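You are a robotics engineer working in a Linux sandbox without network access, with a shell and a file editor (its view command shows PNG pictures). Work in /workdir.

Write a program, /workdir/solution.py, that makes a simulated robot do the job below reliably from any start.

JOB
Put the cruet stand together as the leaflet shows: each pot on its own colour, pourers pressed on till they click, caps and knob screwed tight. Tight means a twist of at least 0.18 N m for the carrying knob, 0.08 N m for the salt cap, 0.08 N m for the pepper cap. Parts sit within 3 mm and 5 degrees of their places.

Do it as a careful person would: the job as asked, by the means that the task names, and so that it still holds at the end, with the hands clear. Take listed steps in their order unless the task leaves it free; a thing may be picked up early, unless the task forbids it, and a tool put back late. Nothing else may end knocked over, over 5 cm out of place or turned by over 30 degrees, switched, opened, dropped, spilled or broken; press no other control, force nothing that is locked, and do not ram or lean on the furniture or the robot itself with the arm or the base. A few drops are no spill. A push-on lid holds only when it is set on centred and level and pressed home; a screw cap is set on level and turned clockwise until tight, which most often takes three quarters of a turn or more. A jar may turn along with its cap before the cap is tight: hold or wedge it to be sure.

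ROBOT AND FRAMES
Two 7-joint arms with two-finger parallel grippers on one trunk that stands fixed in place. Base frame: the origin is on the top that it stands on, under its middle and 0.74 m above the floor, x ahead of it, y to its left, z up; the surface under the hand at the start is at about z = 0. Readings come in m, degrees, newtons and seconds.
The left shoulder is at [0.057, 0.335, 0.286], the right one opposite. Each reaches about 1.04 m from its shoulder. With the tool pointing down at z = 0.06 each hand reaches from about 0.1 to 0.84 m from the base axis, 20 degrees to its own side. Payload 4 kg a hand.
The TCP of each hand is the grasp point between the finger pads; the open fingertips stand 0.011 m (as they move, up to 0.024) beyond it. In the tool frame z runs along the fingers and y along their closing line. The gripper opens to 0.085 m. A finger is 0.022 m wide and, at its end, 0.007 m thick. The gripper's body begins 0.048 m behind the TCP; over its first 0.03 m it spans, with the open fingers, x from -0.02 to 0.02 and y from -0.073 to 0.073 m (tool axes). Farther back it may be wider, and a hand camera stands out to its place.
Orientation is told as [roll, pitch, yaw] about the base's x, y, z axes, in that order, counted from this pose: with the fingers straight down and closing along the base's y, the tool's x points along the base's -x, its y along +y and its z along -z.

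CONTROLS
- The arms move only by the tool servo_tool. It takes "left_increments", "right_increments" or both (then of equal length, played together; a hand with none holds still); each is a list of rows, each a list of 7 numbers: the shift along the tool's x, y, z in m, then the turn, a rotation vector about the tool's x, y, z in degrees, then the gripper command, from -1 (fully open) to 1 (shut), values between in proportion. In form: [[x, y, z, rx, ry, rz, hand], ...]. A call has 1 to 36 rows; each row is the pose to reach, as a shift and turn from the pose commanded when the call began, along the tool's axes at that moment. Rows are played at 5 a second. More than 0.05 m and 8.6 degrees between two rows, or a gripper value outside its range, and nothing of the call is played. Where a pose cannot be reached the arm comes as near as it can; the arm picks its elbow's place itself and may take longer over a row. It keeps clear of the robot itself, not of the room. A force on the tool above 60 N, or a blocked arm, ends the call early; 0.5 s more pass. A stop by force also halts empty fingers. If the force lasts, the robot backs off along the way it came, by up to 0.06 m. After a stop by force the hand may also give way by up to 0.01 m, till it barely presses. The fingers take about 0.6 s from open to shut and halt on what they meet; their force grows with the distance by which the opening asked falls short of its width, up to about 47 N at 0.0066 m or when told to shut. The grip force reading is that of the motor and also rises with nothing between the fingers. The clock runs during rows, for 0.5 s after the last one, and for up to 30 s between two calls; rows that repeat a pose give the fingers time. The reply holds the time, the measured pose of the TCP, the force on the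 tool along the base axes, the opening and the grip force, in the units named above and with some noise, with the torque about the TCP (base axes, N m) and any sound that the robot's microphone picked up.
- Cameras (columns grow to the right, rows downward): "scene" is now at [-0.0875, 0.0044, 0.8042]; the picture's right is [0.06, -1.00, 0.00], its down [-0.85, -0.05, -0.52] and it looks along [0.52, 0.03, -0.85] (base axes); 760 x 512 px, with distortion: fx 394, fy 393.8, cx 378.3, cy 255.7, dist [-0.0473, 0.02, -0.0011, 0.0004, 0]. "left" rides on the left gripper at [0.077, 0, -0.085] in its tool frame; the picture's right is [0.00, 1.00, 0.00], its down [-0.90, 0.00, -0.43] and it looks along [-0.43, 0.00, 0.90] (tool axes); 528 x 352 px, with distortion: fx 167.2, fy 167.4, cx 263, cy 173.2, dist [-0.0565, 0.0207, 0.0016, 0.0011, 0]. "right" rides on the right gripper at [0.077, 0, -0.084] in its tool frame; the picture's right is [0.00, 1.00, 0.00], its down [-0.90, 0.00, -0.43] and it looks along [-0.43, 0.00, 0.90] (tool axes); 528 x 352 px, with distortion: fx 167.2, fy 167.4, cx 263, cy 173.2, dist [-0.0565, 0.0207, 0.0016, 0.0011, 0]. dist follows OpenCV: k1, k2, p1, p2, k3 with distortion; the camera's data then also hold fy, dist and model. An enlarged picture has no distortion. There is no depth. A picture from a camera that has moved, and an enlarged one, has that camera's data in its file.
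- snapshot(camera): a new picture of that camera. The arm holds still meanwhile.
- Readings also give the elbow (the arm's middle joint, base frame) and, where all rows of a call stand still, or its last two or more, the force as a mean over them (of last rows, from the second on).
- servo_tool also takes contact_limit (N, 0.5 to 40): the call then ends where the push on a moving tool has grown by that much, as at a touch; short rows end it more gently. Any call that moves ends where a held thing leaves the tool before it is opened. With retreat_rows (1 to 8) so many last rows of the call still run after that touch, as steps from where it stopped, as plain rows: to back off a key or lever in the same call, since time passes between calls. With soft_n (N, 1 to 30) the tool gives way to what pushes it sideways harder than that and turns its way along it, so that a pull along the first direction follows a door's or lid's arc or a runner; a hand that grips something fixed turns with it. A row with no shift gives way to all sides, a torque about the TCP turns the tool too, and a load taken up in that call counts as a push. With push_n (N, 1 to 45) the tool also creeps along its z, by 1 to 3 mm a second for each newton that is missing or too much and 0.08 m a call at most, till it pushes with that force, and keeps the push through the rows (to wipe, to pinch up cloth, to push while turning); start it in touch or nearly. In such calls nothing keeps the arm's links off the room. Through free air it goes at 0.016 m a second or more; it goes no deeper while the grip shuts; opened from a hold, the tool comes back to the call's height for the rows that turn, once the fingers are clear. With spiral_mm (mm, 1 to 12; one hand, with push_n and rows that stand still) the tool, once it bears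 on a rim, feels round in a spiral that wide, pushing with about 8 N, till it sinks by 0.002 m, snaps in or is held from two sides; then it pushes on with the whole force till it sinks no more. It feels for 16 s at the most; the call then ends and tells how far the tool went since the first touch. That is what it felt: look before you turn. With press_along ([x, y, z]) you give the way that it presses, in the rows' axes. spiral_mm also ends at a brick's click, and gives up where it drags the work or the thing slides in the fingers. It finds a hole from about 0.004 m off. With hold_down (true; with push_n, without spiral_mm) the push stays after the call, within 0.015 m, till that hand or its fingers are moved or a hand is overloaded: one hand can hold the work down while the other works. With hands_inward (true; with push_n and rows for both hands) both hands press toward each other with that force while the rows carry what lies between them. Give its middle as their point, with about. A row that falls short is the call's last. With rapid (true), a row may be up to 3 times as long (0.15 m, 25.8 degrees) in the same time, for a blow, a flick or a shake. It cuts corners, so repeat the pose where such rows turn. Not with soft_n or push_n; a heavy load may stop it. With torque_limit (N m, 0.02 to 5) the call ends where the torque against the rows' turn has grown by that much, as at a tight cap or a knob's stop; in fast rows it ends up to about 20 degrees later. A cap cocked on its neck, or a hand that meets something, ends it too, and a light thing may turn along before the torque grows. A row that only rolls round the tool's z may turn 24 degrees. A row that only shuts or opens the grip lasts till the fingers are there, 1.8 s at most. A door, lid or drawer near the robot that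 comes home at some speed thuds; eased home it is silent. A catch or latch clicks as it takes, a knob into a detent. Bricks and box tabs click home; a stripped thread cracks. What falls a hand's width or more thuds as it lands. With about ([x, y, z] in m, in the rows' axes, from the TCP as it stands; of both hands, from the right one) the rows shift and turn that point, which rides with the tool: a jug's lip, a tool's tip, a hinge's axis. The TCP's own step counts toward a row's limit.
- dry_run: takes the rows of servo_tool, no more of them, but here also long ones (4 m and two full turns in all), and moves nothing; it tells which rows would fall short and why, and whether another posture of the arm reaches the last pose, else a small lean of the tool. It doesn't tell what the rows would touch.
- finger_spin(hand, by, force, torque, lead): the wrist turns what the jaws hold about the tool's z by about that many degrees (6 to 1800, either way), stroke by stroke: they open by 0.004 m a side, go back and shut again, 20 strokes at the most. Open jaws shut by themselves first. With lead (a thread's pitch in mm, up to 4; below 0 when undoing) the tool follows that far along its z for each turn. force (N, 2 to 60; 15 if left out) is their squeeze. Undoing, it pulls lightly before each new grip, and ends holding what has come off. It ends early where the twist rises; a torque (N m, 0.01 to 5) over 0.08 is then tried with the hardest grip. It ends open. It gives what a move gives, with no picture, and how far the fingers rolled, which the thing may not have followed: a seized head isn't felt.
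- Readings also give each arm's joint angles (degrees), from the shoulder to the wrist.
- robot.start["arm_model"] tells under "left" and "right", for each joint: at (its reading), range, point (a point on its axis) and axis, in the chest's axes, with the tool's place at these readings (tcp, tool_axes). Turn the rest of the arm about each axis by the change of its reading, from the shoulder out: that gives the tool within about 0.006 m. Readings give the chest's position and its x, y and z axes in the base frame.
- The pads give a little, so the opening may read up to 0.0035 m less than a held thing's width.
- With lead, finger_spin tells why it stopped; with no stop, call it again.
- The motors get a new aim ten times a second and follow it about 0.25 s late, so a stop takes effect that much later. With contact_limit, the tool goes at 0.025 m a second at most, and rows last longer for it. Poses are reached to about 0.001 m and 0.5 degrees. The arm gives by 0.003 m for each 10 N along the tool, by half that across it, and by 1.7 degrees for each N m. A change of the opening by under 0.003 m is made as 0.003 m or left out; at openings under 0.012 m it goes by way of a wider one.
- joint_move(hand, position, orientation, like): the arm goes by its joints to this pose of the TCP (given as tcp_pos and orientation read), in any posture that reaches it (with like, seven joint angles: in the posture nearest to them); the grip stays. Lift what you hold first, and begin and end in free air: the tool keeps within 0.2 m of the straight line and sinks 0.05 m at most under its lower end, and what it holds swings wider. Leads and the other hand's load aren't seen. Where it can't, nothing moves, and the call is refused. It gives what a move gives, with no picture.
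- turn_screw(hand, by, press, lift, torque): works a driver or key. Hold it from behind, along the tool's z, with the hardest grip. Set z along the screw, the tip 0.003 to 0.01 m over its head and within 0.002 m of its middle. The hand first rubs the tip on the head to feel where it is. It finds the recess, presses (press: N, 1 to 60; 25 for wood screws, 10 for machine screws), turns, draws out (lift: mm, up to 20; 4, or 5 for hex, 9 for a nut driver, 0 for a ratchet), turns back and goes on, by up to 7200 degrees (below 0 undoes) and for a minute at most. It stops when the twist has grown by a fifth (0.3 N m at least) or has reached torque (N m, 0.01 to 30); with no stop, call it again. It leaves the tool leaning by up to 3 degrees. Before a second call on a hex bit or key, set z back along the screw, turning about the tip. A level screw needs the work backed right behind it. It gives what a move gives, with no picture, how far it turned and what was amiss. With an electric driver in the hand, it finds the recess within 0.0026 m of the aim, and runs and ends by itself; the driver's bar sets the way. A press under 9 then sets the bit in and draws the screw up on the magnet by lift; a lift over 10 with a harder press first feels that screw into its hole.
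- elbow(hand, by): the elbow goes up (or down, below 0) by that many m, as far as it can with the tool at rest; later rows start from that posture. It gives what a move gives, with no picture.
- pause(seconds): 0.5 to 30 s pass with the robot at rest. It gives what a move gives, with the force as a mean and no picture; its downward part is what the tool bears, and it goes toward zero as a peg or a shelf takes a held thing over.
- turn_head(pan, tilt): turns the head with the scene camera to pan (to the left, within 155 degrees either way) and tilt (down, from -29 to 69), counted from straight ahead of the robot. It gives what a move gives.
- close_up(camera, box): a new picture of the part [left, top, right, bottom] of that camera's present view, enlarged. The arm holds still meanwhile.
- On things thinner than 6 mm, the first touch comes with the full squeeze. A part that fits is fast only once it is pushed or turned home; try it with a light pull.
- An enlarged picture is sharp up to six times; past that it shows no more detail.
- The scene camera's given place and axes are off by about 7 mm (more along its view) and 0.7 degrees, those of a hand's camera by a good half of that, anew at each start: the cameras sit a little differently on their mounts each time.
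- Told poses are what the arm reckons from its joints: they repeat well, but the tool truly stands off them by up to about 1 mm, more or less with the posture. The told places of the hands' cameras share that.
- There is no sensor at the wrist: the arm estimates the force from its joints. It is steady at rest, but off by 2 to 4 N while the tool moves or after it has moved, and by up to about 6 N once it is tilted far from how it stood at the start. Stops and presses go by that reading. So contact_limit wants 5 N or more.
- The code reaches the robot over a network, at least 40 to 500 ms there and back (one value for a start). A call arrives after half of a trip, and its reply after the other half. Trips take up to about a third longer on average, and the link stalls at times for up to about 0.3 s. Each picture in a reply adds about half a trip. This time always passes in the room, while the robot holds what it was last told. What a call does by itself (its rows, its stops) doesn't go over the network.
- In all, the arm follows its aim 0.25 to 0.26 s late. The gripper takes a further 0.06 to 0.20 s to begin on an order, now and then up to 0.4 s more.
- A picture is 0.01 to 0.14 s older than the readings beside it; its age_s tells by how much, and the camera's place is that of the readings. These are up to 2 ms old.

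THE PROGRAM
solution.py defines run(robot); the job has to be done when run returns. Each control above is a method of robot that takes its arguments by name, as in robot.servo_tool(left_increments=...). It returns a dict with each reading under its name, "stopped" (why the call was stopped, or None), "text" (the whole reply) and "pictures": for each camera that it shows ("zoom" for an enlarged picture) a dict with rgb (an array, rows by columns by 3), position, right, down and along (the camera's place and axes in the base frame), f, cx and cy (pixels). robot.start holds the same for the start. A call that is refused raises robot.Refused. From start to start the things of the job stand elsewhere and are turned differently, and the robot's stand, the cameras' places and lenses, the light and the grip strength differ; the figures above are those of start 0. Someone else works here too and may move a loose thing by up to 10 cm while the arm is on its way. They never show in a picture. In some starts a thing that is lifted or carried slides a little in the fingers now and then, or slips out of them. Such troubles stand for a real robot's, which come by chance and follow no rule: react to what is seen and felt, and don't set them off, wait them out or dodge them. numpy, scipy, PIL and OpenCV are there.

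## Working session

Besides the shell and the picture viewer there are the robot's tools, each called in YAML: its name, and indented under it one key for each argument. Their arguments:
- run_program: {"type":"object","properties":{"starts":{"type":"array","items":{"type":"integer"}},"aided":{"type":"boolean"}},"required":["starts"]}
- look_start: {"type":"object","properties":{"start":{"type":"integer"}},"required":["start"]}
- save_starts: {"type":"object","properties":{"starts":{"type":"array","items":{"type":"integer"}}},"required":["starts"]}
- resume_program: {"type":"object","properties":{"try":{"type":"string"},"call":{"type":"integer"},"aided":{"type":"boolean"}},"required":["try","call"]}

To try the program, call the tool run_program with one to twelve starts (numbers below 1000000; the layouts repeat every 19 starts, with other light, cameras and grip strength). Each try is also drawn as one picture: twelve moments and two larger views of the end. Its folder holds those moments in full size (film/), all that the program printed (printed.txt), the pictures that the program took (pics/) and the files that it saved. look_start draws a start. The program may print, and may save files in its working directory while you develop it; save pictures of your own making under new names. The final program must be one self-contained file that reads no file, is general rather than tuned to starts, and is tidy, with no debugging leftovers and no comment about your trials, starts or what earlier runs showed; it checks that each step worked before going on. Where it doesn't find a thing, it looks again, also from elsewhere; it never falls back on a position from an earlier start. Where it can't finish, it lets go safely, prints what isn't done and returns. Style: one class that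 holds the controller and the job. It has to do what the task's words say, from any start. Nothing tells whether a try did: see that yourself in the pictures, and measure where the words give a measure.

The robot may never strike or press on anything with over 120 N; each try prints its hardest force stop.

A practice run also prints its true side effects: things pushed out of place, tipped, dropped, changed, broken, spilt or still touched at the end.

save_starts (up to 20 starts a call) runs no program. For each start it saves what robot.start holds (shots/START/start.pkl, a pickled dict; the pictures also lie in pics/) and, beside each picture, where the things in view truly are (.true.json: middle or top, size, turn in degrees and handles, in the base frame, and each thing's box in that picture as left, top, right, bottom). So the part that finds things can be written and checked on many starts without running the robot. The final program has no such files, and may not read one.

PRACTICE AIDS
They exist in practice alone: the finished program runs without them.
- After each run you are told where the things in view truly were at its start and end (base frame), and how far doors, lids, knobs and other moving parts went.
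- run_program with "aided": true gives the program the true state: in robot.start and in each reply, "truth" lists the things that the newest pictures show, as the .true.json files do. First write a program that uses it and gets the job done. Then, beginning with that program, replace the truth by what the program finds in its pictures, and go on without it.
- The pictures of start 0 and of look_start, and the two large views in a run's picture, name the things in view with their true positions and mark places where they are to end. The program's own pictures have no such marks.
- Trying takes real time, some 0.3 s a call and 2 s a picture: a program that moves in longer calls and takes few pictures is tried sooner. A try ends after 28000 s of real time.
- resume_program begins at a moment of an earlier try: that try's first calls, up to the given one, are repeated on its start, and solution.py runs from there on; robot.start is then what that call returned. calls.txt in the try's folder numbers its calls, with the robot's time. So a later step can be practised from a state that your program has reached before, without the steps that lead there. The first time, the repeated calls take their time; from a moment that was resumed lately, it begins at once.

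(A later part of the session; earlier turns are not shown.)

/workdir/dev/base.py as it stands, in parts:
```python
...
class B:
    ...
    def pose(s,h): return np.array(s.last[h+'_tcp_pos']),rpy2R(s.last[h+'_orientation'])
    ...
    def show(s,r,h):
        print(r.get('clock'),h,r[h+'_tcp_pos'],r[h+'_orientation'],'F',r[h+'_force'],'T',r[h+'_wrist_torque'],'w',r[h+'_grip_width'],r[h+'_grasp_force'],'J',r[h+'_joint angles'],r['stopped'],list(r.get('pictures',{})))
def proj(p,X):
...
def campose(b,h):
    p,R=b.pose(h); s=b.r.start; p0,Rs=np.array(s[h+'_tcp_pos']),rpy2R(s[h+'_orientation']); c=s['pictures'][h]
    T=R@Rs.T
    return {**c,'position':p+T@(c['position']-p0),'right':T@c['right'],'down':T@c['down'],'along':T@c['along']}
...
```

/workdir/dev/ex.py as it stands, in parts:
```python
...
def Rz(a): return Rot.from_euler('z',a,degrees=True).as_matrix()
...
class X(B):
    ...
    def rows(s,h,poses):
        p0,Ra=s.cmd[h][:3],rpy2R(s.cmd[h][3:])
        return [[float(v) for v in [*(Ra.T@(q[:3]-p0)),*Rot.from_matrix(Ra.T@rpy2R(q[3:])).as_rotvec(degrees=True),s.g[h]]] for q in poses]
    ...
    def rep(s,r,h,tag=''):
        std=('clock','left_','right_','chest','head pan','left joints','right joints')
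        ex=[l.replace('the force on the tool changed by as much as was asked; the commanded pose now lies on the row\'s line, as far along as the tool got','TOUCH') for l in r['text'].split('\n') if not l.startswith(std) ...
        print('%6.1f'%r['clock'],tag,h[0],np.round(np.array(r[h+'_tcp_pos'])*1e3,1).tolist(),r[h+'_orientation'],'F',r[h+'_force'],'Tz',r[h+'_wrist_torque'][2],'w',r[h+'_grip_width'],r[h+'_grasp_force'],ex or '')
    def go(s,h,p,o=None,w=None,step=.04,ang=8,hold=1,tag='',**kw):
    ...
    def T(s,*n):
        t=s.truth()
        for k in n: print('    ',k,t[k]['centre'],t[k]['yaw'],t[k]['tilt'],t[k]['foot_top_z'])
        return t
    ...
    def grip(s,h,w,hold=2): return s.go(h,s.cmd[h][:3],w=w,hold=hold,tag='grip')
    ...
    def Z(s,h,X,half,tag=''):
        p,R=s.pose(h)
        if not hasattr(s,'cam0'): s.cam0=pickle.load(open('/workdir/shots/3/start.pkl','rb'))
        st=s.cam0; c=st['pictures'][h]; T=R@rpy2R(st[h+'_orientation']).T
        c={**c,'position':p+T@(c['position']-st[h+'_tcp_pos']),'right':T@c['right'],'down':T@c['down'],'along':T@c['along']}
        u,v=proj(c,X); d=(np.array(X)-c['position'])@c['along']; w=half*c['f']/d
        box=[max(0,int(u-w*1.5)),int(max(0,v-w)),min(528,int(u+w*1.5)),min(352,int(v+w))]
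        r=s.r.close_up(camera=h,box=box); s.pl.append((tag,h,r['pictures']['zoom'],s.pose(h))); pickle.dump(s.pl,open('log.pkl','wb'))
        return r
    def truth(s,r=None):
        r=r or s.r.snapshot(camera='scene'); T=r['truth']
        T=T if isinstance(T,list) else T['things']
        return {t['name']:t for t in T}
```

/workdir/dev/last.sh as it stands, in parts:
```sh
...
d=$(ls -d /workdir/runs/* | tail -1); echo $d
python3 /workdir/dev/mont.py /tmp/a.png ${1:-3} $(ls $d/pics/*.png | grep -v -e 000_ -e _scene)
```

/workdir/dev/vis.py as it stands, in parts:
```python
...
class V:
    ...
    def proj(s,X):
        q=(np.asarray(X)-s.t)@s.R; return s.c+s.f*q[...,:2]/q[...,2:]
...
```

```bash
cd /workdir; cat > solution.py <<'E'
import sys,os,io,contextlib
sys.path.insert(0,'/workdir/dev')
from ex import *
import itertools
def run(robot):
    with contextlib.redirect_stdout(io.StringIO()) as f:
        notes=[]
        try: survey(robot,notes)
        except Exception as e: notes.append(repr(e))
    open('moves.txt','w').write(f.getvalue()); print(notes)
def survey(robot,notes):
    b=X(robot); log=[]; truth={}
    def note(r):
        for t in r.get('truth',[]): truth[t['name']]=t
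    def Z(h,pts,tag,cam=None):
        c=cam or campose(b,h); uv=np.array([proj(c,p) for p in pts]); H,W=c['rgb'].shape[:2]
        lo=np.maximum(uv.min(0),0); hi=np.minimum(uv.max(0),[W,H])
        r=robot.close_up(camera=h,box=[int(lo[0]),int(lo[1]),int(hi[0]),int(hi[1])]); note(r)
        log.append(dict(tag=tag,cam=h,pic=r['pictures']['zoom'],truth=dict(truth),pose=None if h=='scene' else b.pose(h),w=b.last.get(h+'_grip_width'),J=b.last.get(h+'_joint angles')))
    def cube(c,a,z0,z1,a2=None): return [np.array([c[0]+i*a,c[1]+j*(a2 or a),z]) for i in(-1,1) for j in(-1,1) for z in(z0,z1)]
    S={'left':1,'right':-1}
    def park(h):
        b.go(h,np.r_[b.cmd[h][:2],max(.3,b.cmd[h][2])]); b.go(h,[.42,.40*S[h],.33],[0,0,S[h]*130])
    try:
        for h in S: park(h)
        robot.turn_head(pan=0,tilt=60)
        r=robot.snapshot(camera='scene'); note(r); sc=r['pictures']['scene']; log.append(dict(tag='scene',cam='scene',pic=sc,truth=dict(truth)))
        Z('scene',cube([.47,0],.38,0,0,.45),'overview',sc)
        for x in(.27,.6):
            for y in(-.26,0,.26): Z('scene',cube([x,y],.2,0,.1,.22),'tile',sc)
        F=np.array(truth['cruet stand foot']['centre'])*[1,1,0]; fy=truth['cruet stand foot']['yaw']
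        pts=[F+Rz(fy)@[i*.118,j*.077,0] for i in(-1,1) for j in(-1,1)]+cube(F,.012,.15,.165)
        for h in S:
            s=S[h]
            for yaw,pitch,z,lat in((145,0,.35,0),(55,-20,.28,0),(20,0,.21,.06),(110,0,.21,-.06),(200,0,.21,.06),(275,0,.21,-.06),(235,-20,.28,0)):
                try:
                    b.go(h,F+Rz(s*yaw)@[np.tan(np.radians(pitch))*z*.8,lat,z],[0,pitch,s*yaw]); Z(h,pts,'foot')
                except RuntimeError: notes.append((h,yaw,'reach'))
            for n,t in sorted(truth.items(),key=lambda k:k[1]['centre'][1]*s):
                if 'tray' in n or 'leaflet' in n or 'foot' in n: continue
                C=np.array(t['centre'])*[1,1,0]
                near=np.hypot(C[0]-.057,C[1]-.335)<.3
                if ('left' if C[1]>0 and not near else 'right')!=h: continue
                pitch=-20 if('shaker' in n or 'cap' in n or 'plate' in n) else 0
                yaw=s*(60+(hash(n)%5)*40 if 0 else 60+(len(n)*37%170))
                try:
                    if np.linalg.norm(b.cmd[h][:2]-C[:2])>.12:
                        b.go(h,np.r_[b.cmd[h][:2],.26]); b.go(h,C+[0,0,.26])
                    b.go(h,C+[0,0,.165],[0,pitch,yaw],w=.05)
                    Z(h,cube(C,.13 if 'plate' in n else .05,0,t['foot_top_z'][1]+.01),n)
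                except RuntimeError: notes.append((h,n,yaw,'reach'))
            park(h); b.grip(h,.085)
        if abs(F[1]+.0)<1:
            h='right'; q=[np.r_[.5,-.1,.2,0,-20,-200],np.r_[.8,.1,.1,0,-20,-200],np.r_[.5,-.1,.2,0,0,-280],np.r_[.5,-.1,.2,0,0,-350]]
            open('dry.txt','w').write(repr(robot.dry_run(right_increments=b.rows(h,q)))+'\n'+repr(robot.dry_run(right_increments=b.rows(h,q[:1]))))
    finally:
        pickle.dump((log,{k:v for k,v in robot.start.items()}),open('log.pkl','wb'))
E
```

```text
(no output)
```

run_program:
  starts: [0,1,4]
  aided: true

```text
start 0: the program ran to its end; ended at 116 s after 83 calls; force stops 0; side effects: none; picture: runs/016_start0/film.png
truly, at the start (base frame, m): cruet stand foot middle [0.444, -0.025, 0.079], turned 144.0 degrees; holder plate middle [0.585, -0.249, 0.012], turned 135.0 degrees; handle sleeve middle [0.131, 0.137, 0.054], turned 138.0 degrees; oil cruet middle [0.711, -0.211, 0.059], turned 135.0 degrees; vinegar cruet middle [0.623, -0.123, 0.059], turned 135.0 degrees; salt shaker middle [0.282, 0.096, 0.034], turned 138.0 degrees; pepper shaker middle [0.23, 0.143, 0.034], turned 138.0 degrees; piri-piri bottle middle [0.236, 0.044, 0.047], turned 138.0 degrees; toothpick pot middle [0.184, 0.091, 0.041], turned 138.0 degrees; carrying knob middle [0.202, 0.211, 0.019], turned -134.0 degrees; oil pourer middle [0.729, -0.145, 0.023], turned 135.0 degrees; vinegar pourer middle [0.689, -0.105, 0.023], turned 135.0 degrees; salt cap middle [0.359, 0.173, 0.011], turned -104.0 degrees; pepper cap middle [0.28, 0.199, 0.011], turned 138.0 degrees; cruet stand leaflet middle [0.23, -0.218, 0.133], turned 137.0 degrees; cruet tray middle [0.633, -0.201, 0.006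], turned 135.0 degrees
truly, at the end (base frame, m): cruet stand foot middle [0.444, -0.025, 0.079], turned 144.0 degrees; holder plate middle [0.585, -0.249, 0.012], turned 135.0 degrees; handle sleeve middle [0.131, 0.137, 0.054], turned 138.0 degrees; oil cruet middle [0.711, -0.211, 0.059], turned 135.0 degrees; vinegar cruet middle [0.623, -0.123, 0.059], turned 135.0 degrees; salt shaker middle [0.282, 0.096, 0.034], turned 138.0 degrees; pepper shaker middle [0.23, 0.143, 0.034], turned 138.0 degrees; piri-piri bottle middle [0.236, 0.044, 0.047], turned 138.0 degrees; toothpick pot middle [0.184, 0.091, 0.041], turned 138.0 degrees; carrying knob middle [0.202, 0.211, 0.019], turned -134.0 degrees; oil pourer middle [0.729, -0.145, 0.023], turned 135.0 degrees; vinegar pourer middle [0.689, -0.105, 0.023], turned 135.0 degrees; salt cap middle [0.359, 0.173, 0.011], turned -104.0 degrees; pepper cap middle [0.28, 0.199, 0.011], turned 138.0 degrees; cruet stand leaflet middle [0.23, -0.218, 0.133], turned 137.0 degrees; shaker tray middle [0.253, 0.169, 0.013], turned 138.0 degrees
[]

start 1: the program ran to its end; ended at 4 s after 2 calls; force stops 0; side effects: none; picture: runs/016_start1/film.png
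truly, at the start (base frame, m): cruet stand foot middle [0.511, 0.071, 0.079], turned 104.0 degrees; holder plate middle [0.434, -0.198, 0.012], turned 88.0 degrees; handle sleeve middle [0.4, 0.4, 0.054], turned 90.0 degrees; oil cruet middle [0.548, -0.263, 0.059], turned 88.0 degrees; vinegar cruet middle [0.551, -0.139, 0.059], turned 88.0 degrees; salt shaker middle [0.47, 0.26, 0.034], turned 90.0 degrees; pepper shaker middle [0.507, 0.312, 0.034], turned -171.0 degrees; piri-piri bottle middle [0.4, 0.26, 0.047], turned 90.0 degrees; toothpick pot middle [0.4, 0.33, 0.041], turned 90.0 degrees; carrying knob middle [0.47, 0.4, 0.019], turned 90.0 degrees; oil pourer middle [0.609, -0.231, 0.023], turned 88.0 degrees; vinegar pourer middle [0.61, -0.175, 0.023], turned 88.0 degrees; salt cap middle [0.573, 0.282, 0.011], turned 134.0 degrees; pepper cap middle [0.54, 0.37, 0.011], turned -108.0 degrees; cruet stand leaflet middle [0.188, 0.047, 0.133], turned 81.0 degrees; shaker tray middle [0.505, 0.33, 0.013], turned 90.0 degrees
truly, at the end (base frame, m): cruet stand foot middle [0.511, 0.071, 0.079], turned 104.0 degrees; holder plate middle [0.434, -0.198, 0.012], turned 88.0 degrees; handle sleeve middle [0.4, 0.4, 0.054], turned 90.0 degrees; oil cruet middle [0.548, -0.263, 0.059], turned 88.0 degrees; vinegar cruet middle [0.551, -0.139, 0.059], turned 88.0 degrees; salt shaker middle [0.47, 0.26, 0.034], turned 90.0 degrees; pepper shaker middle [0.507, 0.312, 0.034], turned -171.0 degrees; piri-piri bottle middle [0.4, 0.26, 0.047], turned 90.0 degrees; toothpick pot middle [0.4, 0.33, 0.041], turned 90.0 degrees; carrying knob middle [0.47, 0.4, 0.019], turned 90.0 degrees; oil pourer middle [0.609, -0.231, 0.023], turned 88.0 degrees; vinegar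 pourer middle [0.61, -0.175, 0.023], turned 88.0 degrees; salt cap middle [0.573, 0.282, 0.011], turned 134.0 degrees; pepper cap middle [0.54, 0.37, 0.011], turned -108.0 degrees; cruet stand leaflet middle [0.188, 0.047, 0.133], turned 81.0 degrees; shaker tray middle [0.505, 0.33, 0.013], turned 90.0 degrees
["RuntimeError('reach')"]

start 4: the program ran to its end; ended at 4 s after 2 calls; force stops 0; side effects: none; picture: runs/016_start4/film.png
truly, at the start (base frame, m): cruet stand foot middle [0.48, 0.07, 0.079], turned 90.0 degrees; holder plate middle [0.437, -0.19, 0.012], turned 90.0 degrees; handle sleeve middle [0.4, 0.4, 0.054], turned 90.0 degrees; oil cruet middle [0.553, -0.252, 0.059], turned 90.0 degrees; vinegar cruet middle [0.553, -0.128, 0.059], turned 90.0 degrees; salt shaker middle [0.47, 0.26, 0.034], turned 90.0 degrees; pepper shaker middle [0.457, 0.341, 0.034], turned -155.0 degrees; piri-piri bottle middle [0.4, 0.26, 0.047], turned 90.0 degrees; toothpick pot middle [0.4, 0.33, 0.041], turned 90.0 degrees; carrying knob middle [0.533, 0.416, 0.019], turned 115.0 degrees; oil pourer middle [0.613, -0.218, 0.023], turned 90.0 degrees; vinegar pourer middle [0.613, -0.162, 0.023], turned 90.0 degrees; salt cap middle [0.581, 0.197, 0.007], turned -96.0 degrees; pepper cap middle [0.525, 0.324, 0.011], turned 86.0 degrees; cruet tray middle [0.505, -0.19, 0.006], turned 90.0 degrees; shaker tray middle [0.505, 0.33, 0.013], turned 90.0 degrees
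truly, at the end (base frame, m): cruet stand foot middle [0.48, 0.07, 0.079], turned 90.0 degrees; holder plate middle [0.437, -0.19, 0.012], turned 90.0 degrees; handle sleeve middle [0.4, 0.4, 0.054], turned 90.0 degrees; oil cruet middle [0.553, -0.252, 0.059], turned 90.0 degrees; vinegar cruet middle [0.553, -0.128, 0.059], turned 90.0 degrees; salt shaker middle [0.47, 0.26, 0.034], turned 90.0 degrees; pepper shaker middle [0.457, 0.341, 0.034], turned -155.0 degrees; piri-piri bottle middle [0.4, 0.26, 0.047], turned 90.0 degrees; toothpick pot middle [0.4, 0.33, 0.041], turned 90.0 degrees; carrying knob middle [0.533, 0.416, 0.019], turned 115.0 degrees; oil pourer middle [0.613, -0.218, 0.023], turned 90.0 degrees; vinegar pourer middle [0.613, -0.162, 0.023], turned 90.0 degrees; salt cap middle [0.581, 0.197, 0.007], turned -96.0 degrees; pepper cap middle [0.525, 0.324, 0.011], turned 86.0 degrees; cruet tray middle [0.505, -0.19, 0.006], turned 90.0 degrees; cruet stand leaflet middle [0.203, 0.031, 0.133], turned 93.0 degrees
["RuntimeError('reach')"]
```

```bash
cd /workdir; d=$(ls -d runs/*|tail -1); cat $d/dry.txt; ls $d/pics | wc -l
```

```text
6cat: runs/016_start4/dry.txt: No such file or directory
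```

```bash
cd /workdir; cat runs/016_start1/moves.txt runs/016_start4/moves.txt | cut -c1-700; cat runs/016_start0/dry.txt | cut -c1-1500; python3 - <<'E'
import pickle,numpy as np
for s in range(19):
    st=pickle.load(open(f'/workdir/shots/{s}/start.pkl','rb'))
    print(s,st['left_tcp_pos'],st['left_orientation'],np.round(st['left_joint angles']).astype(int).tolist(),'|',st['right_tcp_pos'],st['right_orientation'],np.round(st['right_joint angles']).astype(int).tolist(),st['chest position'])
print(st['arm_model'])
E
```

```text
   1.1  l [491.9, 388.1, 332.4] [0.0, 0.0, 0.0] F [0.0, 0.0, 0.0] Tz 0.0 w 0.0851 0.0 
   3.8  l [453.2, 394.6, 329.9] [-0.1, -0.1, 67.4] F [0.1, -2.7, 0.2] Tz 0.0 w 0.0851 0.1 ['left hand out of reach, approached as far as the arm can: row 10 (row 10: joint 6, 7 at its end (1 is at the shoulder); short by 0.003 m and 9.0 degrees)']
   1.0  l [493.3, 462.2, 300.3] [0.0, -0.1, 0.0] F [2.1, -1.0, -0.6] Tz -0.14 w 0.0853 0.1 
   3.9  l [452.5, 426.9, 316.5] [0.0, -0.1, 72.7] F [2.1, -1.1, 0.7] Tz -0.06 w 0.0853 0.1 ['left hand out of reach, approached as far as the arm can: row 10 (row 10: joint 6, 7 at its end (1 is at the shoulder); short by 0.003 m and 4.0 degrees)']
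{'stopped': None, 'text': 'right hand would fall short: row 2, 3 (row 2: joint 4, 6 at its end (1 is at the shoulder); short by 0.222 m and 0.0 degrees; another posture of the arm reaches the last pose)', 'right hand would fall short': 'row 2, 3 (row 2: joint 4, 6 at its end (1 is at the shoulder); short by 0.222 m and 0.0 degrees; another posture of the arm reaches the last pose)', 'truth': [{'name': 'cruet stand foot', 'centre': [0.444, -0.025, 0.079], 'size': [0.216, 0.134, 0.157], 'yaw': 144.0, 'tilt': 0, 'foot_top_z': [0.0, 0.157]}, {'name': 'holder plate', 'centre': [0.585, -0.249, 0.012], 'size': [0.208, 0.126, 0.016], 'yaw': 135.0, 'tilt': 0, 'foot_top_z': [0.004, 0.02]}, {'name': 'handle sleeve', 'centre': [0.131, 0.137, 0.054], 'size': [0.018, 0.018, 0.1], 'yaw': 138.0, 'tilt': 0, 'foot_top_z': [0.004, 0.104]}, {'name': 'oil cruet', 'centre': [0.711, -0.211, 0.059], 'size': [0.048, 0.048, 0.11], 'yaw': 135.0, 'tilt': 0, 'foot_top_z': [0.004, 0.114]}, {'name': 'vinegar cruet', 'centre': [0.623, -0.123, 0.059], 'size': [0.048, 0.048, 0.11], 'yaw': 135.0, 'tilt': 0, 'foot_top_z': [0.004, 0.114]}, {'name': 'salt shaker', 'centre': [0.282, 0.096, 0.034], 'size': [0.034, 0.034, 0.06], 'yaw': 138.0, 'tilt': 0, 'foot_top_z': [0.004, 0.064]}, {'name': 'pepper shaker', 'centre': [0.23, 0.143, 0.034], 'size': [0.034, 0.034, 0.06], 'yaw': 138.0, 'tilt': 0, 'foot_top_z': [0.004, 0.064]}, {'name': 'piri-piri bottle', 'centre': [0.236, 0.044, 0.047], 'size': [0.034, 0.034, 0.086],
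{'stopped': None, 'text': 'every row is in reach', 'every row is in reach': '', 'truth': [{'name': 'cruet stand foot', 'centre': [0.444, -0.025, 0.079], 'size': [0.216, 0.134, 0.157], 'yaw': 144.0, 'tilt': 0, 'foot_top_z': [0.0, 0.157]}, {'name': 'holder plate', 'centre': [0.585, -0.249, 0.012], 'size': [0.208, 0.126, 0.016], 'yaw': 135.0, 'tilt': 0, 'foot_top_z': [0.004, 0.02]}, {'name': 'handle sleeve', 'centre': [0.131, 0.137, 0.054], 'size': [0.018, 0.018, 0.1], 'yaw': 138.0, 'tilt': 0, 'foot_top_z': [0.004, 0.104]}, {'name': 'oil cruet', 'centre': [0.711, -0.211, 0.059], 'size': [0.048, 0.048, 0.11], 'yaw': 135.0, 'tilt': 0, 'foot_top_z': [0.004, 0.114]}, {'name': 'vinegar cruet', 'centre': [0.623, -0.123, 0.059], 'size': [0.048, 0.048, 0.11], 'yaw': 135.0, 'tilt': 0, 'foot_top_z': [0.004, 0.114]}, {'name': 'salt shaker', 'centre': [0.282, 0.096, 0.034], 'size': [0.034, 0.034, 0.06], 'yaw': 138.0, 'tilt': 0, 'foot_top_z': [0.004, 0.064]}, {'name': 'pepper shaker', 'centre': [0.23, 0.143, 0.034], 'size': [0.034, 0.034, 0.06], 'yaw': 138.0, 'tilt': 0, 'foot_top_z': [0.004, 0.064]}, {'name': 'piri-piri bottle', 'centre': [0.236, 0.044, 0.047], 'size': [0.034, 0.034, 0.086], 'yaw': 138.0, 'tilt': 0, 'foot_top_z': [0.004, 0.09]}, {'name': 'toothpick pot', 'centre': [0.184, 0.091, 0.041], 'size': [0.034, 0.034, 0.073], 'yaw': 138.0, 'tilt': 0, 'foot_top_z': [0.004, 0.077]}, {'name': 'carrying knob', 'centre': [0.202, 0.211, 0.019], 'size': [0.03, 0.03, 0.03], 'yaw': -134.0, 't
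0 [0.4802, 0.2545, 0.2559] [0.0, -0.1, 0.1] [-32, 35, -70, 92, 34, 77, 138] | [0.4266, -0.1723, 0.2769] [0.0, 0.0, 0.0] [-11, 20, -46, 95, 15, 72, 142] [-0.0001, 0.0001, 0.2859]
1 [0.4919, 0.388, 0.3324] [0.0, 0.0, 0.0] [32, 24, 62, 82, -22, 86, -151] | [0.372, -0.056, 0.2995] [0.1, 0.0, 0.0] [34, 16, -10, 90, 3, 75, 136] [0.0001, 0.0, 0.2856]
2 [0.4633, 0.2841, 0.3307] [0.0, 0.0, 0.0] [-35, 23, -62, 85, 21, 83, 153] | [0.4471, -0.1074, 0.3123] [0.0, -0.1, 0.0] [8, 22, -32, 81, 12, 80, 139] [-0.0001, -0.0001, 0.2857]
3 [0.4796, 0.255, 0.3049] [0.0, 0.0, 0.0] [-28, 27, -60, 86, 24, 81, 148] | [0.3655, -0.0874, 0.3453] [0.0, -0.1, 0.0] [23, 12, -20, 87, 4, 82, 138] [-0.0, -0.0, 0.2858]
4 [0.494, 0.4623, 0.2641] [0.0, 0.0, 0.0] [6, 24, 35, 88, -14, 72, -150] | [0.4482, -0.0992, 0.2682] [0.0, 0.0, 0.1] [10, 24, -30, 86, 13, 73, 138] [-0.0, 0.0, 0.2859]
5 [0.4873, 0.3108, 0.2412] [0.0, 0.0, 0.0] [-39, 35, -66, 94, 33, 74, 146] | [0.4457, -0.1127, 0.2664] [0.1, 0.0, 0.0] [6, 24, -34, 88, 14, 72, 138] [0.0001, 0.0, 0.2858]
6 [0.4346, 0.3269, 0.3182] [0.0, -0.1, 0.0] [-53, 37, -92, 93, 37, 89, 140] | [0.4503, -0.0918, 0.2415] [0.0, 0.1, -0.1] [12, 26, -29, 88, 13, 69, 137] [0.0001, -0.0, 0.2858]
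7 [0.4063, 0.217, 0.3351] [0.2, -0.4, 0.4] [-38, 28, -86, 92, 28, 86, 130] | [0.4471, -0.1072, 0.2799] [0.0, 0.0, 0.0] [8, 24, -32, 86, 13, 74, 138] [0.0001, -0.0001, 0.2858]
8 [0.4066, 0.2147, 0.3469] [-0.1, -0.1, 0.1] [-36, 21, -76, 90, 21, 85, 139] | [0.4321, -0.1572, 0.2623] [0.0, 0.0, 0.1] [-5, 21, -42, 95, 15, 70, 140] [-0.0001, -0.0001, 0.2858]
9 [0.4699, 0.2734, 0.2804] [0.0, 0.0, 0.0] [137, -48, 83, 94, 48, 93, 125] | [0.3644, -0.0928, 0.3474] [0.0, 0.0, 0.0] [22, 11, -19, 87, 4, 82, 138] [-0.0001, 0.0001, 0.2858]
10 [0.4231, 0.1796, 0.3004] [0.0, 0.0, 0.0] [0, 15, -28, 93, 7, 74, 150] | [0.4366, -0.1441, 0.303] [0.0, 0.0, 0.0] [0, 20, -37, 87, 12, 77, 142] [-0.0001, 0.0001, 0.2859]
11 [0.496, 0.4898, 0.3384] [0.1, -0.1, -0.1] [7, 24, 44, 76, -16, 86, -145] | [0.3762, -0.007, 0.2682] [0.1, 0.0, 0.0] [45, 21, 0, 87, 0, 71, 134] [0.0001, -0.0001, 0.2857]
12 [0.4558, 0.2965, 0.2573] [0.0, -0.1, 0.1] [-40, 28, -66, 97, 27, 72, 148] | [0.4565, -0.055, 0.2814] [0.0, 0.0, 0.0] [26, 26, -14, 79, 6, 76, 140] [-0.0001, 0.0001, 0.2859]
13 [0.4121, 0.205, 0.2883] [0.0, 0.0, 0.0] [-2, 12, -26, 98, 6, 71, 155] | [0.4441, -0.1177, 0.2584] [0.0, 0.0, 0.0] [7, 24, -32, 90, 13, 70, 139] [-0.0002, 0.0001, 0.2858]
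14 [0.4289, 0.166, 0.2873] [0.0, -0.1, 0.0] [-12, 21, -50, 92, 17, 74, 140] | [0.4361, -0.1469, 0.2431] [0.0, 0.0, 0.0] [14, 19, -15, 96, 6, 65, 149] [-0.0001, 0.0001, 0.2856]
15 [0.4021, 0.2238, 0.3433] [0.0, -0.2, 0.0] [-39, 21, -78, 91, 20, 84, 140] | [0.4325, -0.1534, 0.313] [0.0, 0.1, 0.1] [-3, 19, -39, 87, 12, 78, 143] [-0.0, 0.0001, 0.2857]
16 [0.4727, 0.2677, 0.242] [0.0, 0.0, 0.0] [-24, 25, -47, 96, 20, 68, 152] | [0.4507, -0.0941, 0.2494] [0.1, -0.1, -0.1] [11, 26, -30, 88, 13, 70, 137] [0.0001, 0.0, 0.2859]
17 [0.51, 0.3645, 0.258] [0.0, 0.0, 0.0] [29, 27, 51, 90, -22, 74, -155] | [0.3752, -0.0203, 0.2588] [0.1, 0.0, 0.1] [43, 21, -2, 90, 1, 69, 135] [0.0001, 0.0001, 0.2858]
18 [0.4182, 0.3471, 0.3318] [0.0, 0.0, 0.1] [119, -44, 72, 96, 42, 98, 133] | [0.3745, -0.0359, 0.2797] [-0.1, -0.2, 0.0] [38, 18, -7, 90, 3, 72, 135] [0.0001, 0.0001, 0.2857]
{'left': {'at': [119.11, -43.84, 71.85, 96.03, 41.67, 97.97, 133.43], 'range': [[-175.0, 175.0], [-126.0, 126.0], [-175.0, 175.0], [2.0, 145.0], [-175.0, 175.0], [-117.0, 117.0], [-175.0, 175.0]], 'point': [[0.06, 0.33, -0.1283], [0.0647, 0.3274, 0.0], [0.1412, 0.4516, 0.1518], [0.2082, 0.5761, 0.3077], [0.3464, 0.4234, 0.3408], [0.4185, 0.3472, 0.3555], [0.4184, 0.3471, 0.1881]], 'axis': [[0.0, 0.0, -1.0], [0.8737, -0.4865, 0.0], [0.337, 0.6052, 0.7212], [0.6056, 0.4473, -0.6582], [0.6815, -0.7185, 0.1387], [0.7255, 0.6882, 0.0003], [0.0003, 0.0001, -1.0]], 'slides': [False, False, False, False, False, False, False], 'tcp': [0.4184, 0.3471, 0.046], 'tool_axes': [[-1.0, -0.0009, -0.0003], [-0.0009, 1.0, 0.0001], [0.0003, 0.0001, -1.0]]}, 'right': {'at': [37.88, 18.45, -7.09, 89.51, 2.56, 72.1, 134.61], 'range': [[-175.0, 175.0], [-126.0, 126.0], [-175.0, 175.0], [2.0, 145.0], [-175.0, 175.0], [-117.0, 117.0], [-175.0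, 175.0]], 'point': [[0.06, -0.33, -0.1283], [0.0633, -0.3342, 0.0], [0.1198, -0.2984, 0.1996], [0.1678, -0.253, 0.3994], [0.3029, -0.1073, 0.3359], [0.3737, -0.0355, 0.3035], [0.3741, -0.0356, 0.136]], 'axis': [[0.0, 0.0, 1.0], [-0.614, 0.7893, 0.0], [-0.2498, -0.1943, -0.9486], [-0.7017, 0.7114, 0.0391], [-0.6693, -0.677, 0.306], [-0.7119, 0.7022, -0.0035], [-0.0035, 0.0014, 1.0]], 'slides': [False, False, False, False, False, False, False], 'tcp': [0.3746, -0.0358, -0.006], 'tool_axes': [[-1.0, -0.0001, -0.0035], [-0.0001, 1.0, -0.0014], [0.0035, -0.0014, -1.0]]}}
```

```bash
cd /workdir; cat > dev/mo.py <<'E'
import numpy as np, cv2, pickle
from types import SimpleNamespace
from scipy.spatial.transform import Rotation
SIDE={'left':1,'right':-1}
def turn(deg): return Rotation.from_euler('z',deg,degrees=True).as_matrix()
def tool_axes(heading,lean): return Rotation.from_euler('xyz',[0,-lean,heading-180],degrees=True).as_matrix()@np.diag([-1.,1,-1])
class Reach(Exception): pass
class Mo:
    def __init__(s,robot):
        s.robot=robot; s.state=dict(robot.start); s.opening={h:.085 for h in SIDE}; s.mount={}; s.notes=[]
        for h in SIDE:
            p,R=s.tool(h); c=robot.start['pictures'][h]
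            s.mount[h]=(R.T@(c['position']-p),R.T@np.array([c['right'],c['down'],c['along']]).T)
        s.lens=dict(robot.start['pictures'])
    def call(s,name,**a):
        r=getattr(s.robot,name)(**a); s.state.update(r); return r
    def tool(s,h):
        return np.array(s.state[h+'_tcp_pos']),Rotation.from_euler('xyz',s.state[h+'_orientation'],degrees=True).as_matrix()@np.diag([-1.,1,-1])
    def bearing(s,h,p): return np.degrees(np.arctan2(p[1]-.33*SIDE[h],p[0]-.06))
    def pose(s,h):
        _,pitch,yaw=s.state[h+'_orientation']; p=s.state[h+'_tcp_pos']
        near=s.bearing(h,p)-SIDE[h]*s.state[h+'_joint angles'][6]
        return np.r_[p,near+(yaw-near)%360-180,-pitch]
    def play(s,h,poses,**o):
        p,R=s.tool(h); g=1-2*s.opening[h]/.085
        rows=[[*(R.T@(q[:3]-p)),*Rotation.from_matrix(R.T@tool_axes(*q[3:])).as_rotvec(degrees=True),g] for q in poses]
        r=s.call('servo_tool',**{h+'_increments':np.array(rows).tolist()},**o)
        if 'out of reach' in r['text']: raise Reach([l for l in r['text'].split('\n') if 'reach' in l])
        return r
    def move(s,h,goal,step=.04,**o):
        goal=np.array(goal,float); a=s.pose(h)
        n=int(max(np.linalg.norm(goal[:3]-a[:3])/step,np.linalg.norm(goal[3:]-a[3:])/8))+1
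        P=list(np.linspace(a,goal,n+1)[1:])+[goal]; k=20 if abs(goal[3]-a[3])>160 else 36
        for i in range(0,len(P),k):
            r=s.play(h,P[i:i+k],**o)
            if r['stopped']: break
        return r
    def camera(s,h):
        if h=='scene':
            c=s.lens[h]; return np.array(c['position']),np.array([c['right'],c['down'],c['along']]).T
        p,R=s.tool(h); return p+R@s.mount[h][0],R@s.mount[h][1]
    def look(s,h,pts):
        p,R=s.camera(h); c=s.lens[h]; q=(np.array(pts)-p)@R; q=q[:,:2]/np.maximum(q[:,2:],.01)
        r2=(q**2).sum(1,keepdims=True).clip(0,3); uv=q*(1+c['dist'][0]*r2+c['dist'][1]*r2*r2)*c['f']+[c['cx'],c['cy']]
        size=c['rgb'].shape[1::-1]; box=np.r_[np.clip(uv.min(0),0,size),np.clip(uv.max(0),0,size)]
        return s.call('close_up',camera=h,box=[int(v) for v in box])
E
cat > solution.py <<'E'
import sys,os
sys.path.insert(0,'/workdir/dev')
from mo import *
def run(robot):
    b=Mo(robot); log=[]; truth={}; notes=[]; J=[]
    def note(r):
        for t in r.get('truth',[]): truth[t['name']]=t
    def Z(h,pts,tag):
        r=b.look(h,pts); note(r)
        log.append(dict(tag=tag,cam=h,pic=r['pictures']['zoom'],truth=dict(truth),pose=None if h=='scene' else b.tool(h),w=b.state.get(h+'_grip_width'),J=b.state.get(h+'_joint angles')))
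    def cube(c,a,z0,z1,a2=None): return [np.array([c[0]+i*a,c[1]+j*(a2 or a),z]) for i in(-1,1) for j in(-1,1) for z in(z0,z1)]
    def up(h,z):
        q=b.pose(h)
        if q[2]<z-.005: q[2]=z; b.move(h,q)
    def park(h): up(h,.3); b.move(h,[.45,.42*SIDE[h],.36,0,0])
    try:
        for h,s in SIDE.items():
            q=b.pose(h); q[2]=.38; b.move(h,q)
        for h,s in SIDE.items():
            r=b.call('joint_move',hand=h,position=[.45,.42*s,.38],orientation=[0,0,180],like=[-25,22,-10,82,5,85,10])
            notes.append((r['clock'],np.round(r[h+'_joint angles']).tolist(),r['stopped']))
        b.call('turn_head',pan=0,tilt=60)
        r=b.call('snapshot',camera='scene'); note(r); sc=b.lens['scene']=r['pictures']['scene']; log.append(dict(tag='scene',cam='scene',pic=sc,truth=dict(truth)))
        Z('scene',cube([.47,0],.38,0,0,.45),'overview')
        for x in(.27,.6):
            for y in(-.26,0,.26): Z('scene',cube([x,y],.2,0,.1,.22),'tile')
        F=np.array(truth['cruet stand foot']['centre'])*[1,1,0]; fy=truth['cruet stand foot']['yaw']
        pts=[F+turn(fy)@[i*.118,j*.077,0] for i in(-1,1) for j in(-1,1)]+cube(F,.012,.15,.165)
        for h,s in SIDE.items():
            a=b.bearing(h,F)
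            for hd,lean,z,lat in((0,0,.35,0),(90,20,.28,0),(130,0,.21,.06),(45,0,.21,-.06),(-45,0,.21,.06),(-130,0,.21,-.06),(-90,20,.28,0)):
                try:
                    b.move(h,[*(F+turn(a+hd)@[np.tan(np.radians(lean))*z*.8,lat,z]),a+hd,lean]); Z(h,pts,'foot')
                except Reach as e: notes.append((h,hd,str(e)[40:]))
            for n,t in sorted(truth.items(),key=lambda k:k[1]['centre'][1]*s):
                if 'tray' in n or 'leaflet' in n or 'foot' in n: continue
                C=np.array(t['centre'])*[1,1,0]
                near=np.hypot(C[0]-.057,C[1]-.335)<.3
                if ('left' if C[1]>0 and not near else 'right')!=h: continue
                lean=20 if('shaker' in n or 'cap' in n or 'plate' in n) else 0
                hd=b.bearing(h,C)+((len(n)*37+int(F[0]*1e3)*11)%220-110)
                try:
                    q=b.pose(h)
                    if np.linalg.norm(q[:2]-C[:2])>.12:
                        up(h,.26); b.move(h,[*C[:2],.26,hd,0])
                    b.opening[h]=.05; b.move(h,[*C[:2],.165,hd,lean])
                    Z(h,cube(C,.13 if 'plate' in n else .05,0,t['foot_top_z'][1]+.01),n)
                except Reach as e: notes.append((h,n,round(hd),lean,str(e)[40:]))
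            b.opening[h]=.085; park(h)
    finally:
        pickle.dump((log,{k:v for k,v in robot.start.items()}),open('log.pkl','wb')); print(notes)
E
```

```text
(no output)
```

run_program:
  starts: [1,9,8]
  aided: true

```text
start 1: the program ran to its end; ended at 135 s after 83 calls; force stops 0; side effects: none; picture: runs/017_start1/film.png
truly, at the start (base frame, m): cruet stand foot middle [0.511, 0.071, 0.079], turned 104.0 degrees; holder plate middle [0.434, -0.198, 0.012], turned 88.0 degrees; handle sleeve middle [0.4, 0.4, 0.054], turned 90.0 degrees; oil cruet middle [0.548, -0.263, 0.059], turned 88.0 degrees; vinegar cruet middle [0.551, -0.139, 0.059], turned 88.0 degrees; salt shaker middle [0.47, 0.26, 0.034], turned 90.0 degrees; pepper shaker middle [0.507, 0.312, 0.034], turned -171.0 degrees; piri-piri bottle middle [0.4, 0.26, 0.047], turned 90.0 degrees; toothpick pot middle [0.4, 0.33, 0.041], turned 90.0 degrees; carrying knob middle [0.47, 0.4, 0.019], turned 90.0 degrees; oil pourer middle [0.609, -0.231, 0.023], turned 88.0 degrees; vinegar pourer middle [0.61, -0.175, 0.023], turned 88.0 degrees; salt cap middle [0.573, 0.282, 0.011], turned 134.0 degrees; pepper cap middle [0.54, 0.37, 0.011], turned -108.0 degrees; cruet stand leaflet middle [0.188, 0.047, 0.133], turned 81.0 degrees; shaker tray middle [0.505, 0.33, 0.013], turned 90.0 degrees
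truly, at the end (base frame, m): cruet stand foot middle [0.511, 0.071, 0.079], turned 104.0 degrees; holder plate middle [0.434, -0.198, 0.012], turned 88.0 degrees; handle sleeve middle [0.4, 0.4, 0.054], turned 90.0 degrees; oil cruet middle [0.548, -0.263, 0.059], turned 88.0 degrees; vinegar cruet middle [0.551, -0.139, 0.059], turned 88.0 degrees; salt shaker middle [0.47, 0.26, 0.034], turned 90.0 degrees; pepper shaker middle [0.507, 0.312, 0.034], turned -171.0 degrees; piri-piri bottle middle [0.4, 0.26, 0.047], turned 90.0 degrees; toothpick pot middle [0.4, 0.33, 0.041], turned 90.0 degrees; carrying knob middle [0.47, 0.4, 0.019], turned 90.0 degrees; oil pourer middle [0.609, -0.231, 0.023], turned 88.0 degrees; vinegar pourer middle [0.61, -0.175, 0.023], turned 88.0 degrees; salt cap middle [0.573, 0.282, 0.011], turned 134.0 degrees; pepper cap middle [0.54, 0.37, 0.011], turned -108.0 degrees; shaker tray middle [0.505, 0.33, 0.013], turned 90.0 degrees; cruet tray middle [0.502, -0.2, 0.006], turned 88.0 degrees
[(11.8, [-24.0, 12.0, -14.0, 79.0, 3.0, 89.0, 10.0], None), (19.0, [-25.0, 12.0, -16.0, 79.0, 3.0, 89.0, 10.0], None)]

start 9: the program ran to its end; ended at 118 s after 84 calls; force stops 0; side effects: none; picture: runs/017_start9/film.png
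truly, at the start (base frame, m): cruet stand foot middle [0.518, -0.025, 0.079], turned 101.0 degrees; holder plate middle [0.437, -0.29, 0.012], turned 90.0 degrees; handle sleeve middle [0.4, 0.3, 0.054], turned 90.0 degrees; oil cruet middle [0.553, -0.352, 0.059], turned 90.0 degrees; vinegar cruet middle [0.553, -0.228, 0.059], turned 90.0 degrees; salt shaker middle [0.47, 0.16, 0.034], turned 90.0 degrees; pepper shaker middle [0.47, 0.23, 0.034], turned 90.0 degrees; piri-piri bottle middle [0.4, 0.16, 0.047], turned 90.0 degrees; toothpick pot middle [0.4, 0.23, 0.041], turned 90.0 degrees; carrying knob middle [0.47, 0.3, 0.019], turned 90.0 degrees; oil pourer middle [0.613, -0.318, 0.023], turned 90.0 degrees; vinegar pourer middle [0.613, -0.262, 0.023], turned 90.0 degrees; salt cap middle [0.545, 0.16, 0.011], turned 90.0 degrees; pepper cap middle [0.55, 0.253, 0.011], turned 142.0 degrees; shaker tray middle [0.505, 0.23, 0.013], turned 90.0 degrees; cruet stand leaflet middle [0.166, -0.002, 0.133], turned 89.0 degrees
truly, at the end (base frame, m): cruet stand foot middle [0.596, -0.041, 0.079], turned 100.0 degrees; holder plate middle [0.437, -0.29, 0.012], turned 90.0 degrees; handle sleeve middle [0.4, 0.3, 0.054], turned 90.0 degrees; oil cruet middle [0.553, -0.352, 0.059], turned 90.0 degrees; vinegar cruet middle [0.553, -0.228, 0.059], turned 90.0 degrees; salt shaker middle [0.47, 0.16, 0.034], turned 90.0 degrees; pepper shaker middle [0.47, 0.23, 0.034], turned 90.0 degrees; piri-piri bottle middle [0.4, 0.16, 0.047], turned 90.0 degrees; toothpick pot middle [0.4, 0.23, 0.041], turned 90.0 degrees; carrying knob middle [0.47, 0.3, 0.019], turned 90.0 degrees; oil pourer middle [0.613, -0.318, 0.023], turned 90.0 degrees; vinegar pourer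 middle [0.613, -0.262, 0.023], turned 90.0 degrees; salt cap middle [0.545, 0.16, 0.011], turned 90.0 degrees; pepper cap middle [0.55, 0.253, 0.011], turned 142.0 degrees; cruet tray middle [0.505, -0.29, 0.006], turned 90.0 degrees; shaker tray middle [0.505, 0.23, 0.013], turned 90.0 degrees
[(10.3, [-25.0, 12.0, -16.0, 79.0, 3.0, 88.0, 10.0], None), (17.5, [-25.0, 12.0, -16.0, 79.0, 3.0, 89.0, 10.0], None)]

start 8: the program ran to its end; ended at 122 s after 78 calls; force stops 0; side effects: none; picture: runs/017_start8/film.png
truly, at the start (base frame, m): cruet stand foot middle [0.429, -0.036, 0.079], turned 128.0 degrees; holder plate middle [0.585, -0.249, 0.012], turned 135.0 degrees; handle sleeve middle [0.141, 0.141, 0.054], turned 135.0 degrees; oil cruet middle [0.711, -0.211, 0.059], turned 135.0 degrees; vinegar cruet middle [0.623, -0.123, 0.059], turned 135.0 degrees; salt shaker middle [0.29, 0.092, 0.034], turned 135.0 degrees; pepper shaker middle [0.24, 0.142, 0.034], turned 135.0 degrees; piri-piri bottle middle [0.24, 0.043, 0.047], turned 135.0 degrees; toothpick pot middle [0.191, 0.092, 0.041], turned 135.0 degrees; carrying knob middle [0.215, 0.242, 0.019], turned 39.0 degrees; oil pourer middle [0.729, -0.145, 0.023], turned 135.0 degrees; vinegar pourer middle [0.689, -0.105, 0.023], turned 135.0 degrees; salt cap middle [0.356, 0.17, 0.011], turned 95.0 degrees; pepper cap middle [0.288, 0.206, 0.011], turned 65.0 degrees; cruet stand leaflet middle [0.252, -0.225, 0.133], turned 130.0 degrees; cruet tray middle [0.633, -0.201, 0.006], turned 135.0 degrees
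truly, at the end (base frame, m): cruet stand foot middle [0.429, -0.036, 0.079], turned 128.0 degrees; holder plate middle [0.585, -0.249, 0.012], turned 135.0 degrees; handle sleeve middle [0.141, 0.141, 0.054], turned 135.0 degrees; oil cruet middle [0.711, -0.211, 0.059], turned 135.0 degrees; vinegar cruet middle [0.623, -0.123, 0.059], turned 135.0 degrees; salt shaker middle [0.29, 0.092, 0.034], turned 135.0 degrees; pepper shaker middle [0.24, 0.142, 0.034], turned 135.0 degrees; piri-piri bottle middle [0.24, 0.043, 0.047], turned 135.0 degrees; toothpick pot middle [0.191, 0.092, 0.041], turned 135.0 degrees; carrying knob middle [0.215, 0.242, 0.019], turned 39.0 degrees; oil pourer middle [0.729, -0.145, 0.023], turned 135.0 degrees; vinegar pourer middle [0.689, -0.105, 0.023], turned 135.0 degrees; salt cap middle [0.356, 0.17, 0.011], turned 95.0 degrees; pepper cap middle [0.288, 0.206, 0.011], turned 65.0 degrees; cruet stand leaflet middle [0.252, -0.225, 0.133], turned 130.0 degrees
[(9.8, [-27.0, 13.0, -18.0, 79.0, 4.0, 88.0, 9.0], None), (17.3, [-24.0, 13.0, -14.0, 79.0, 3.0, 89.0, 10.0], None)]
```

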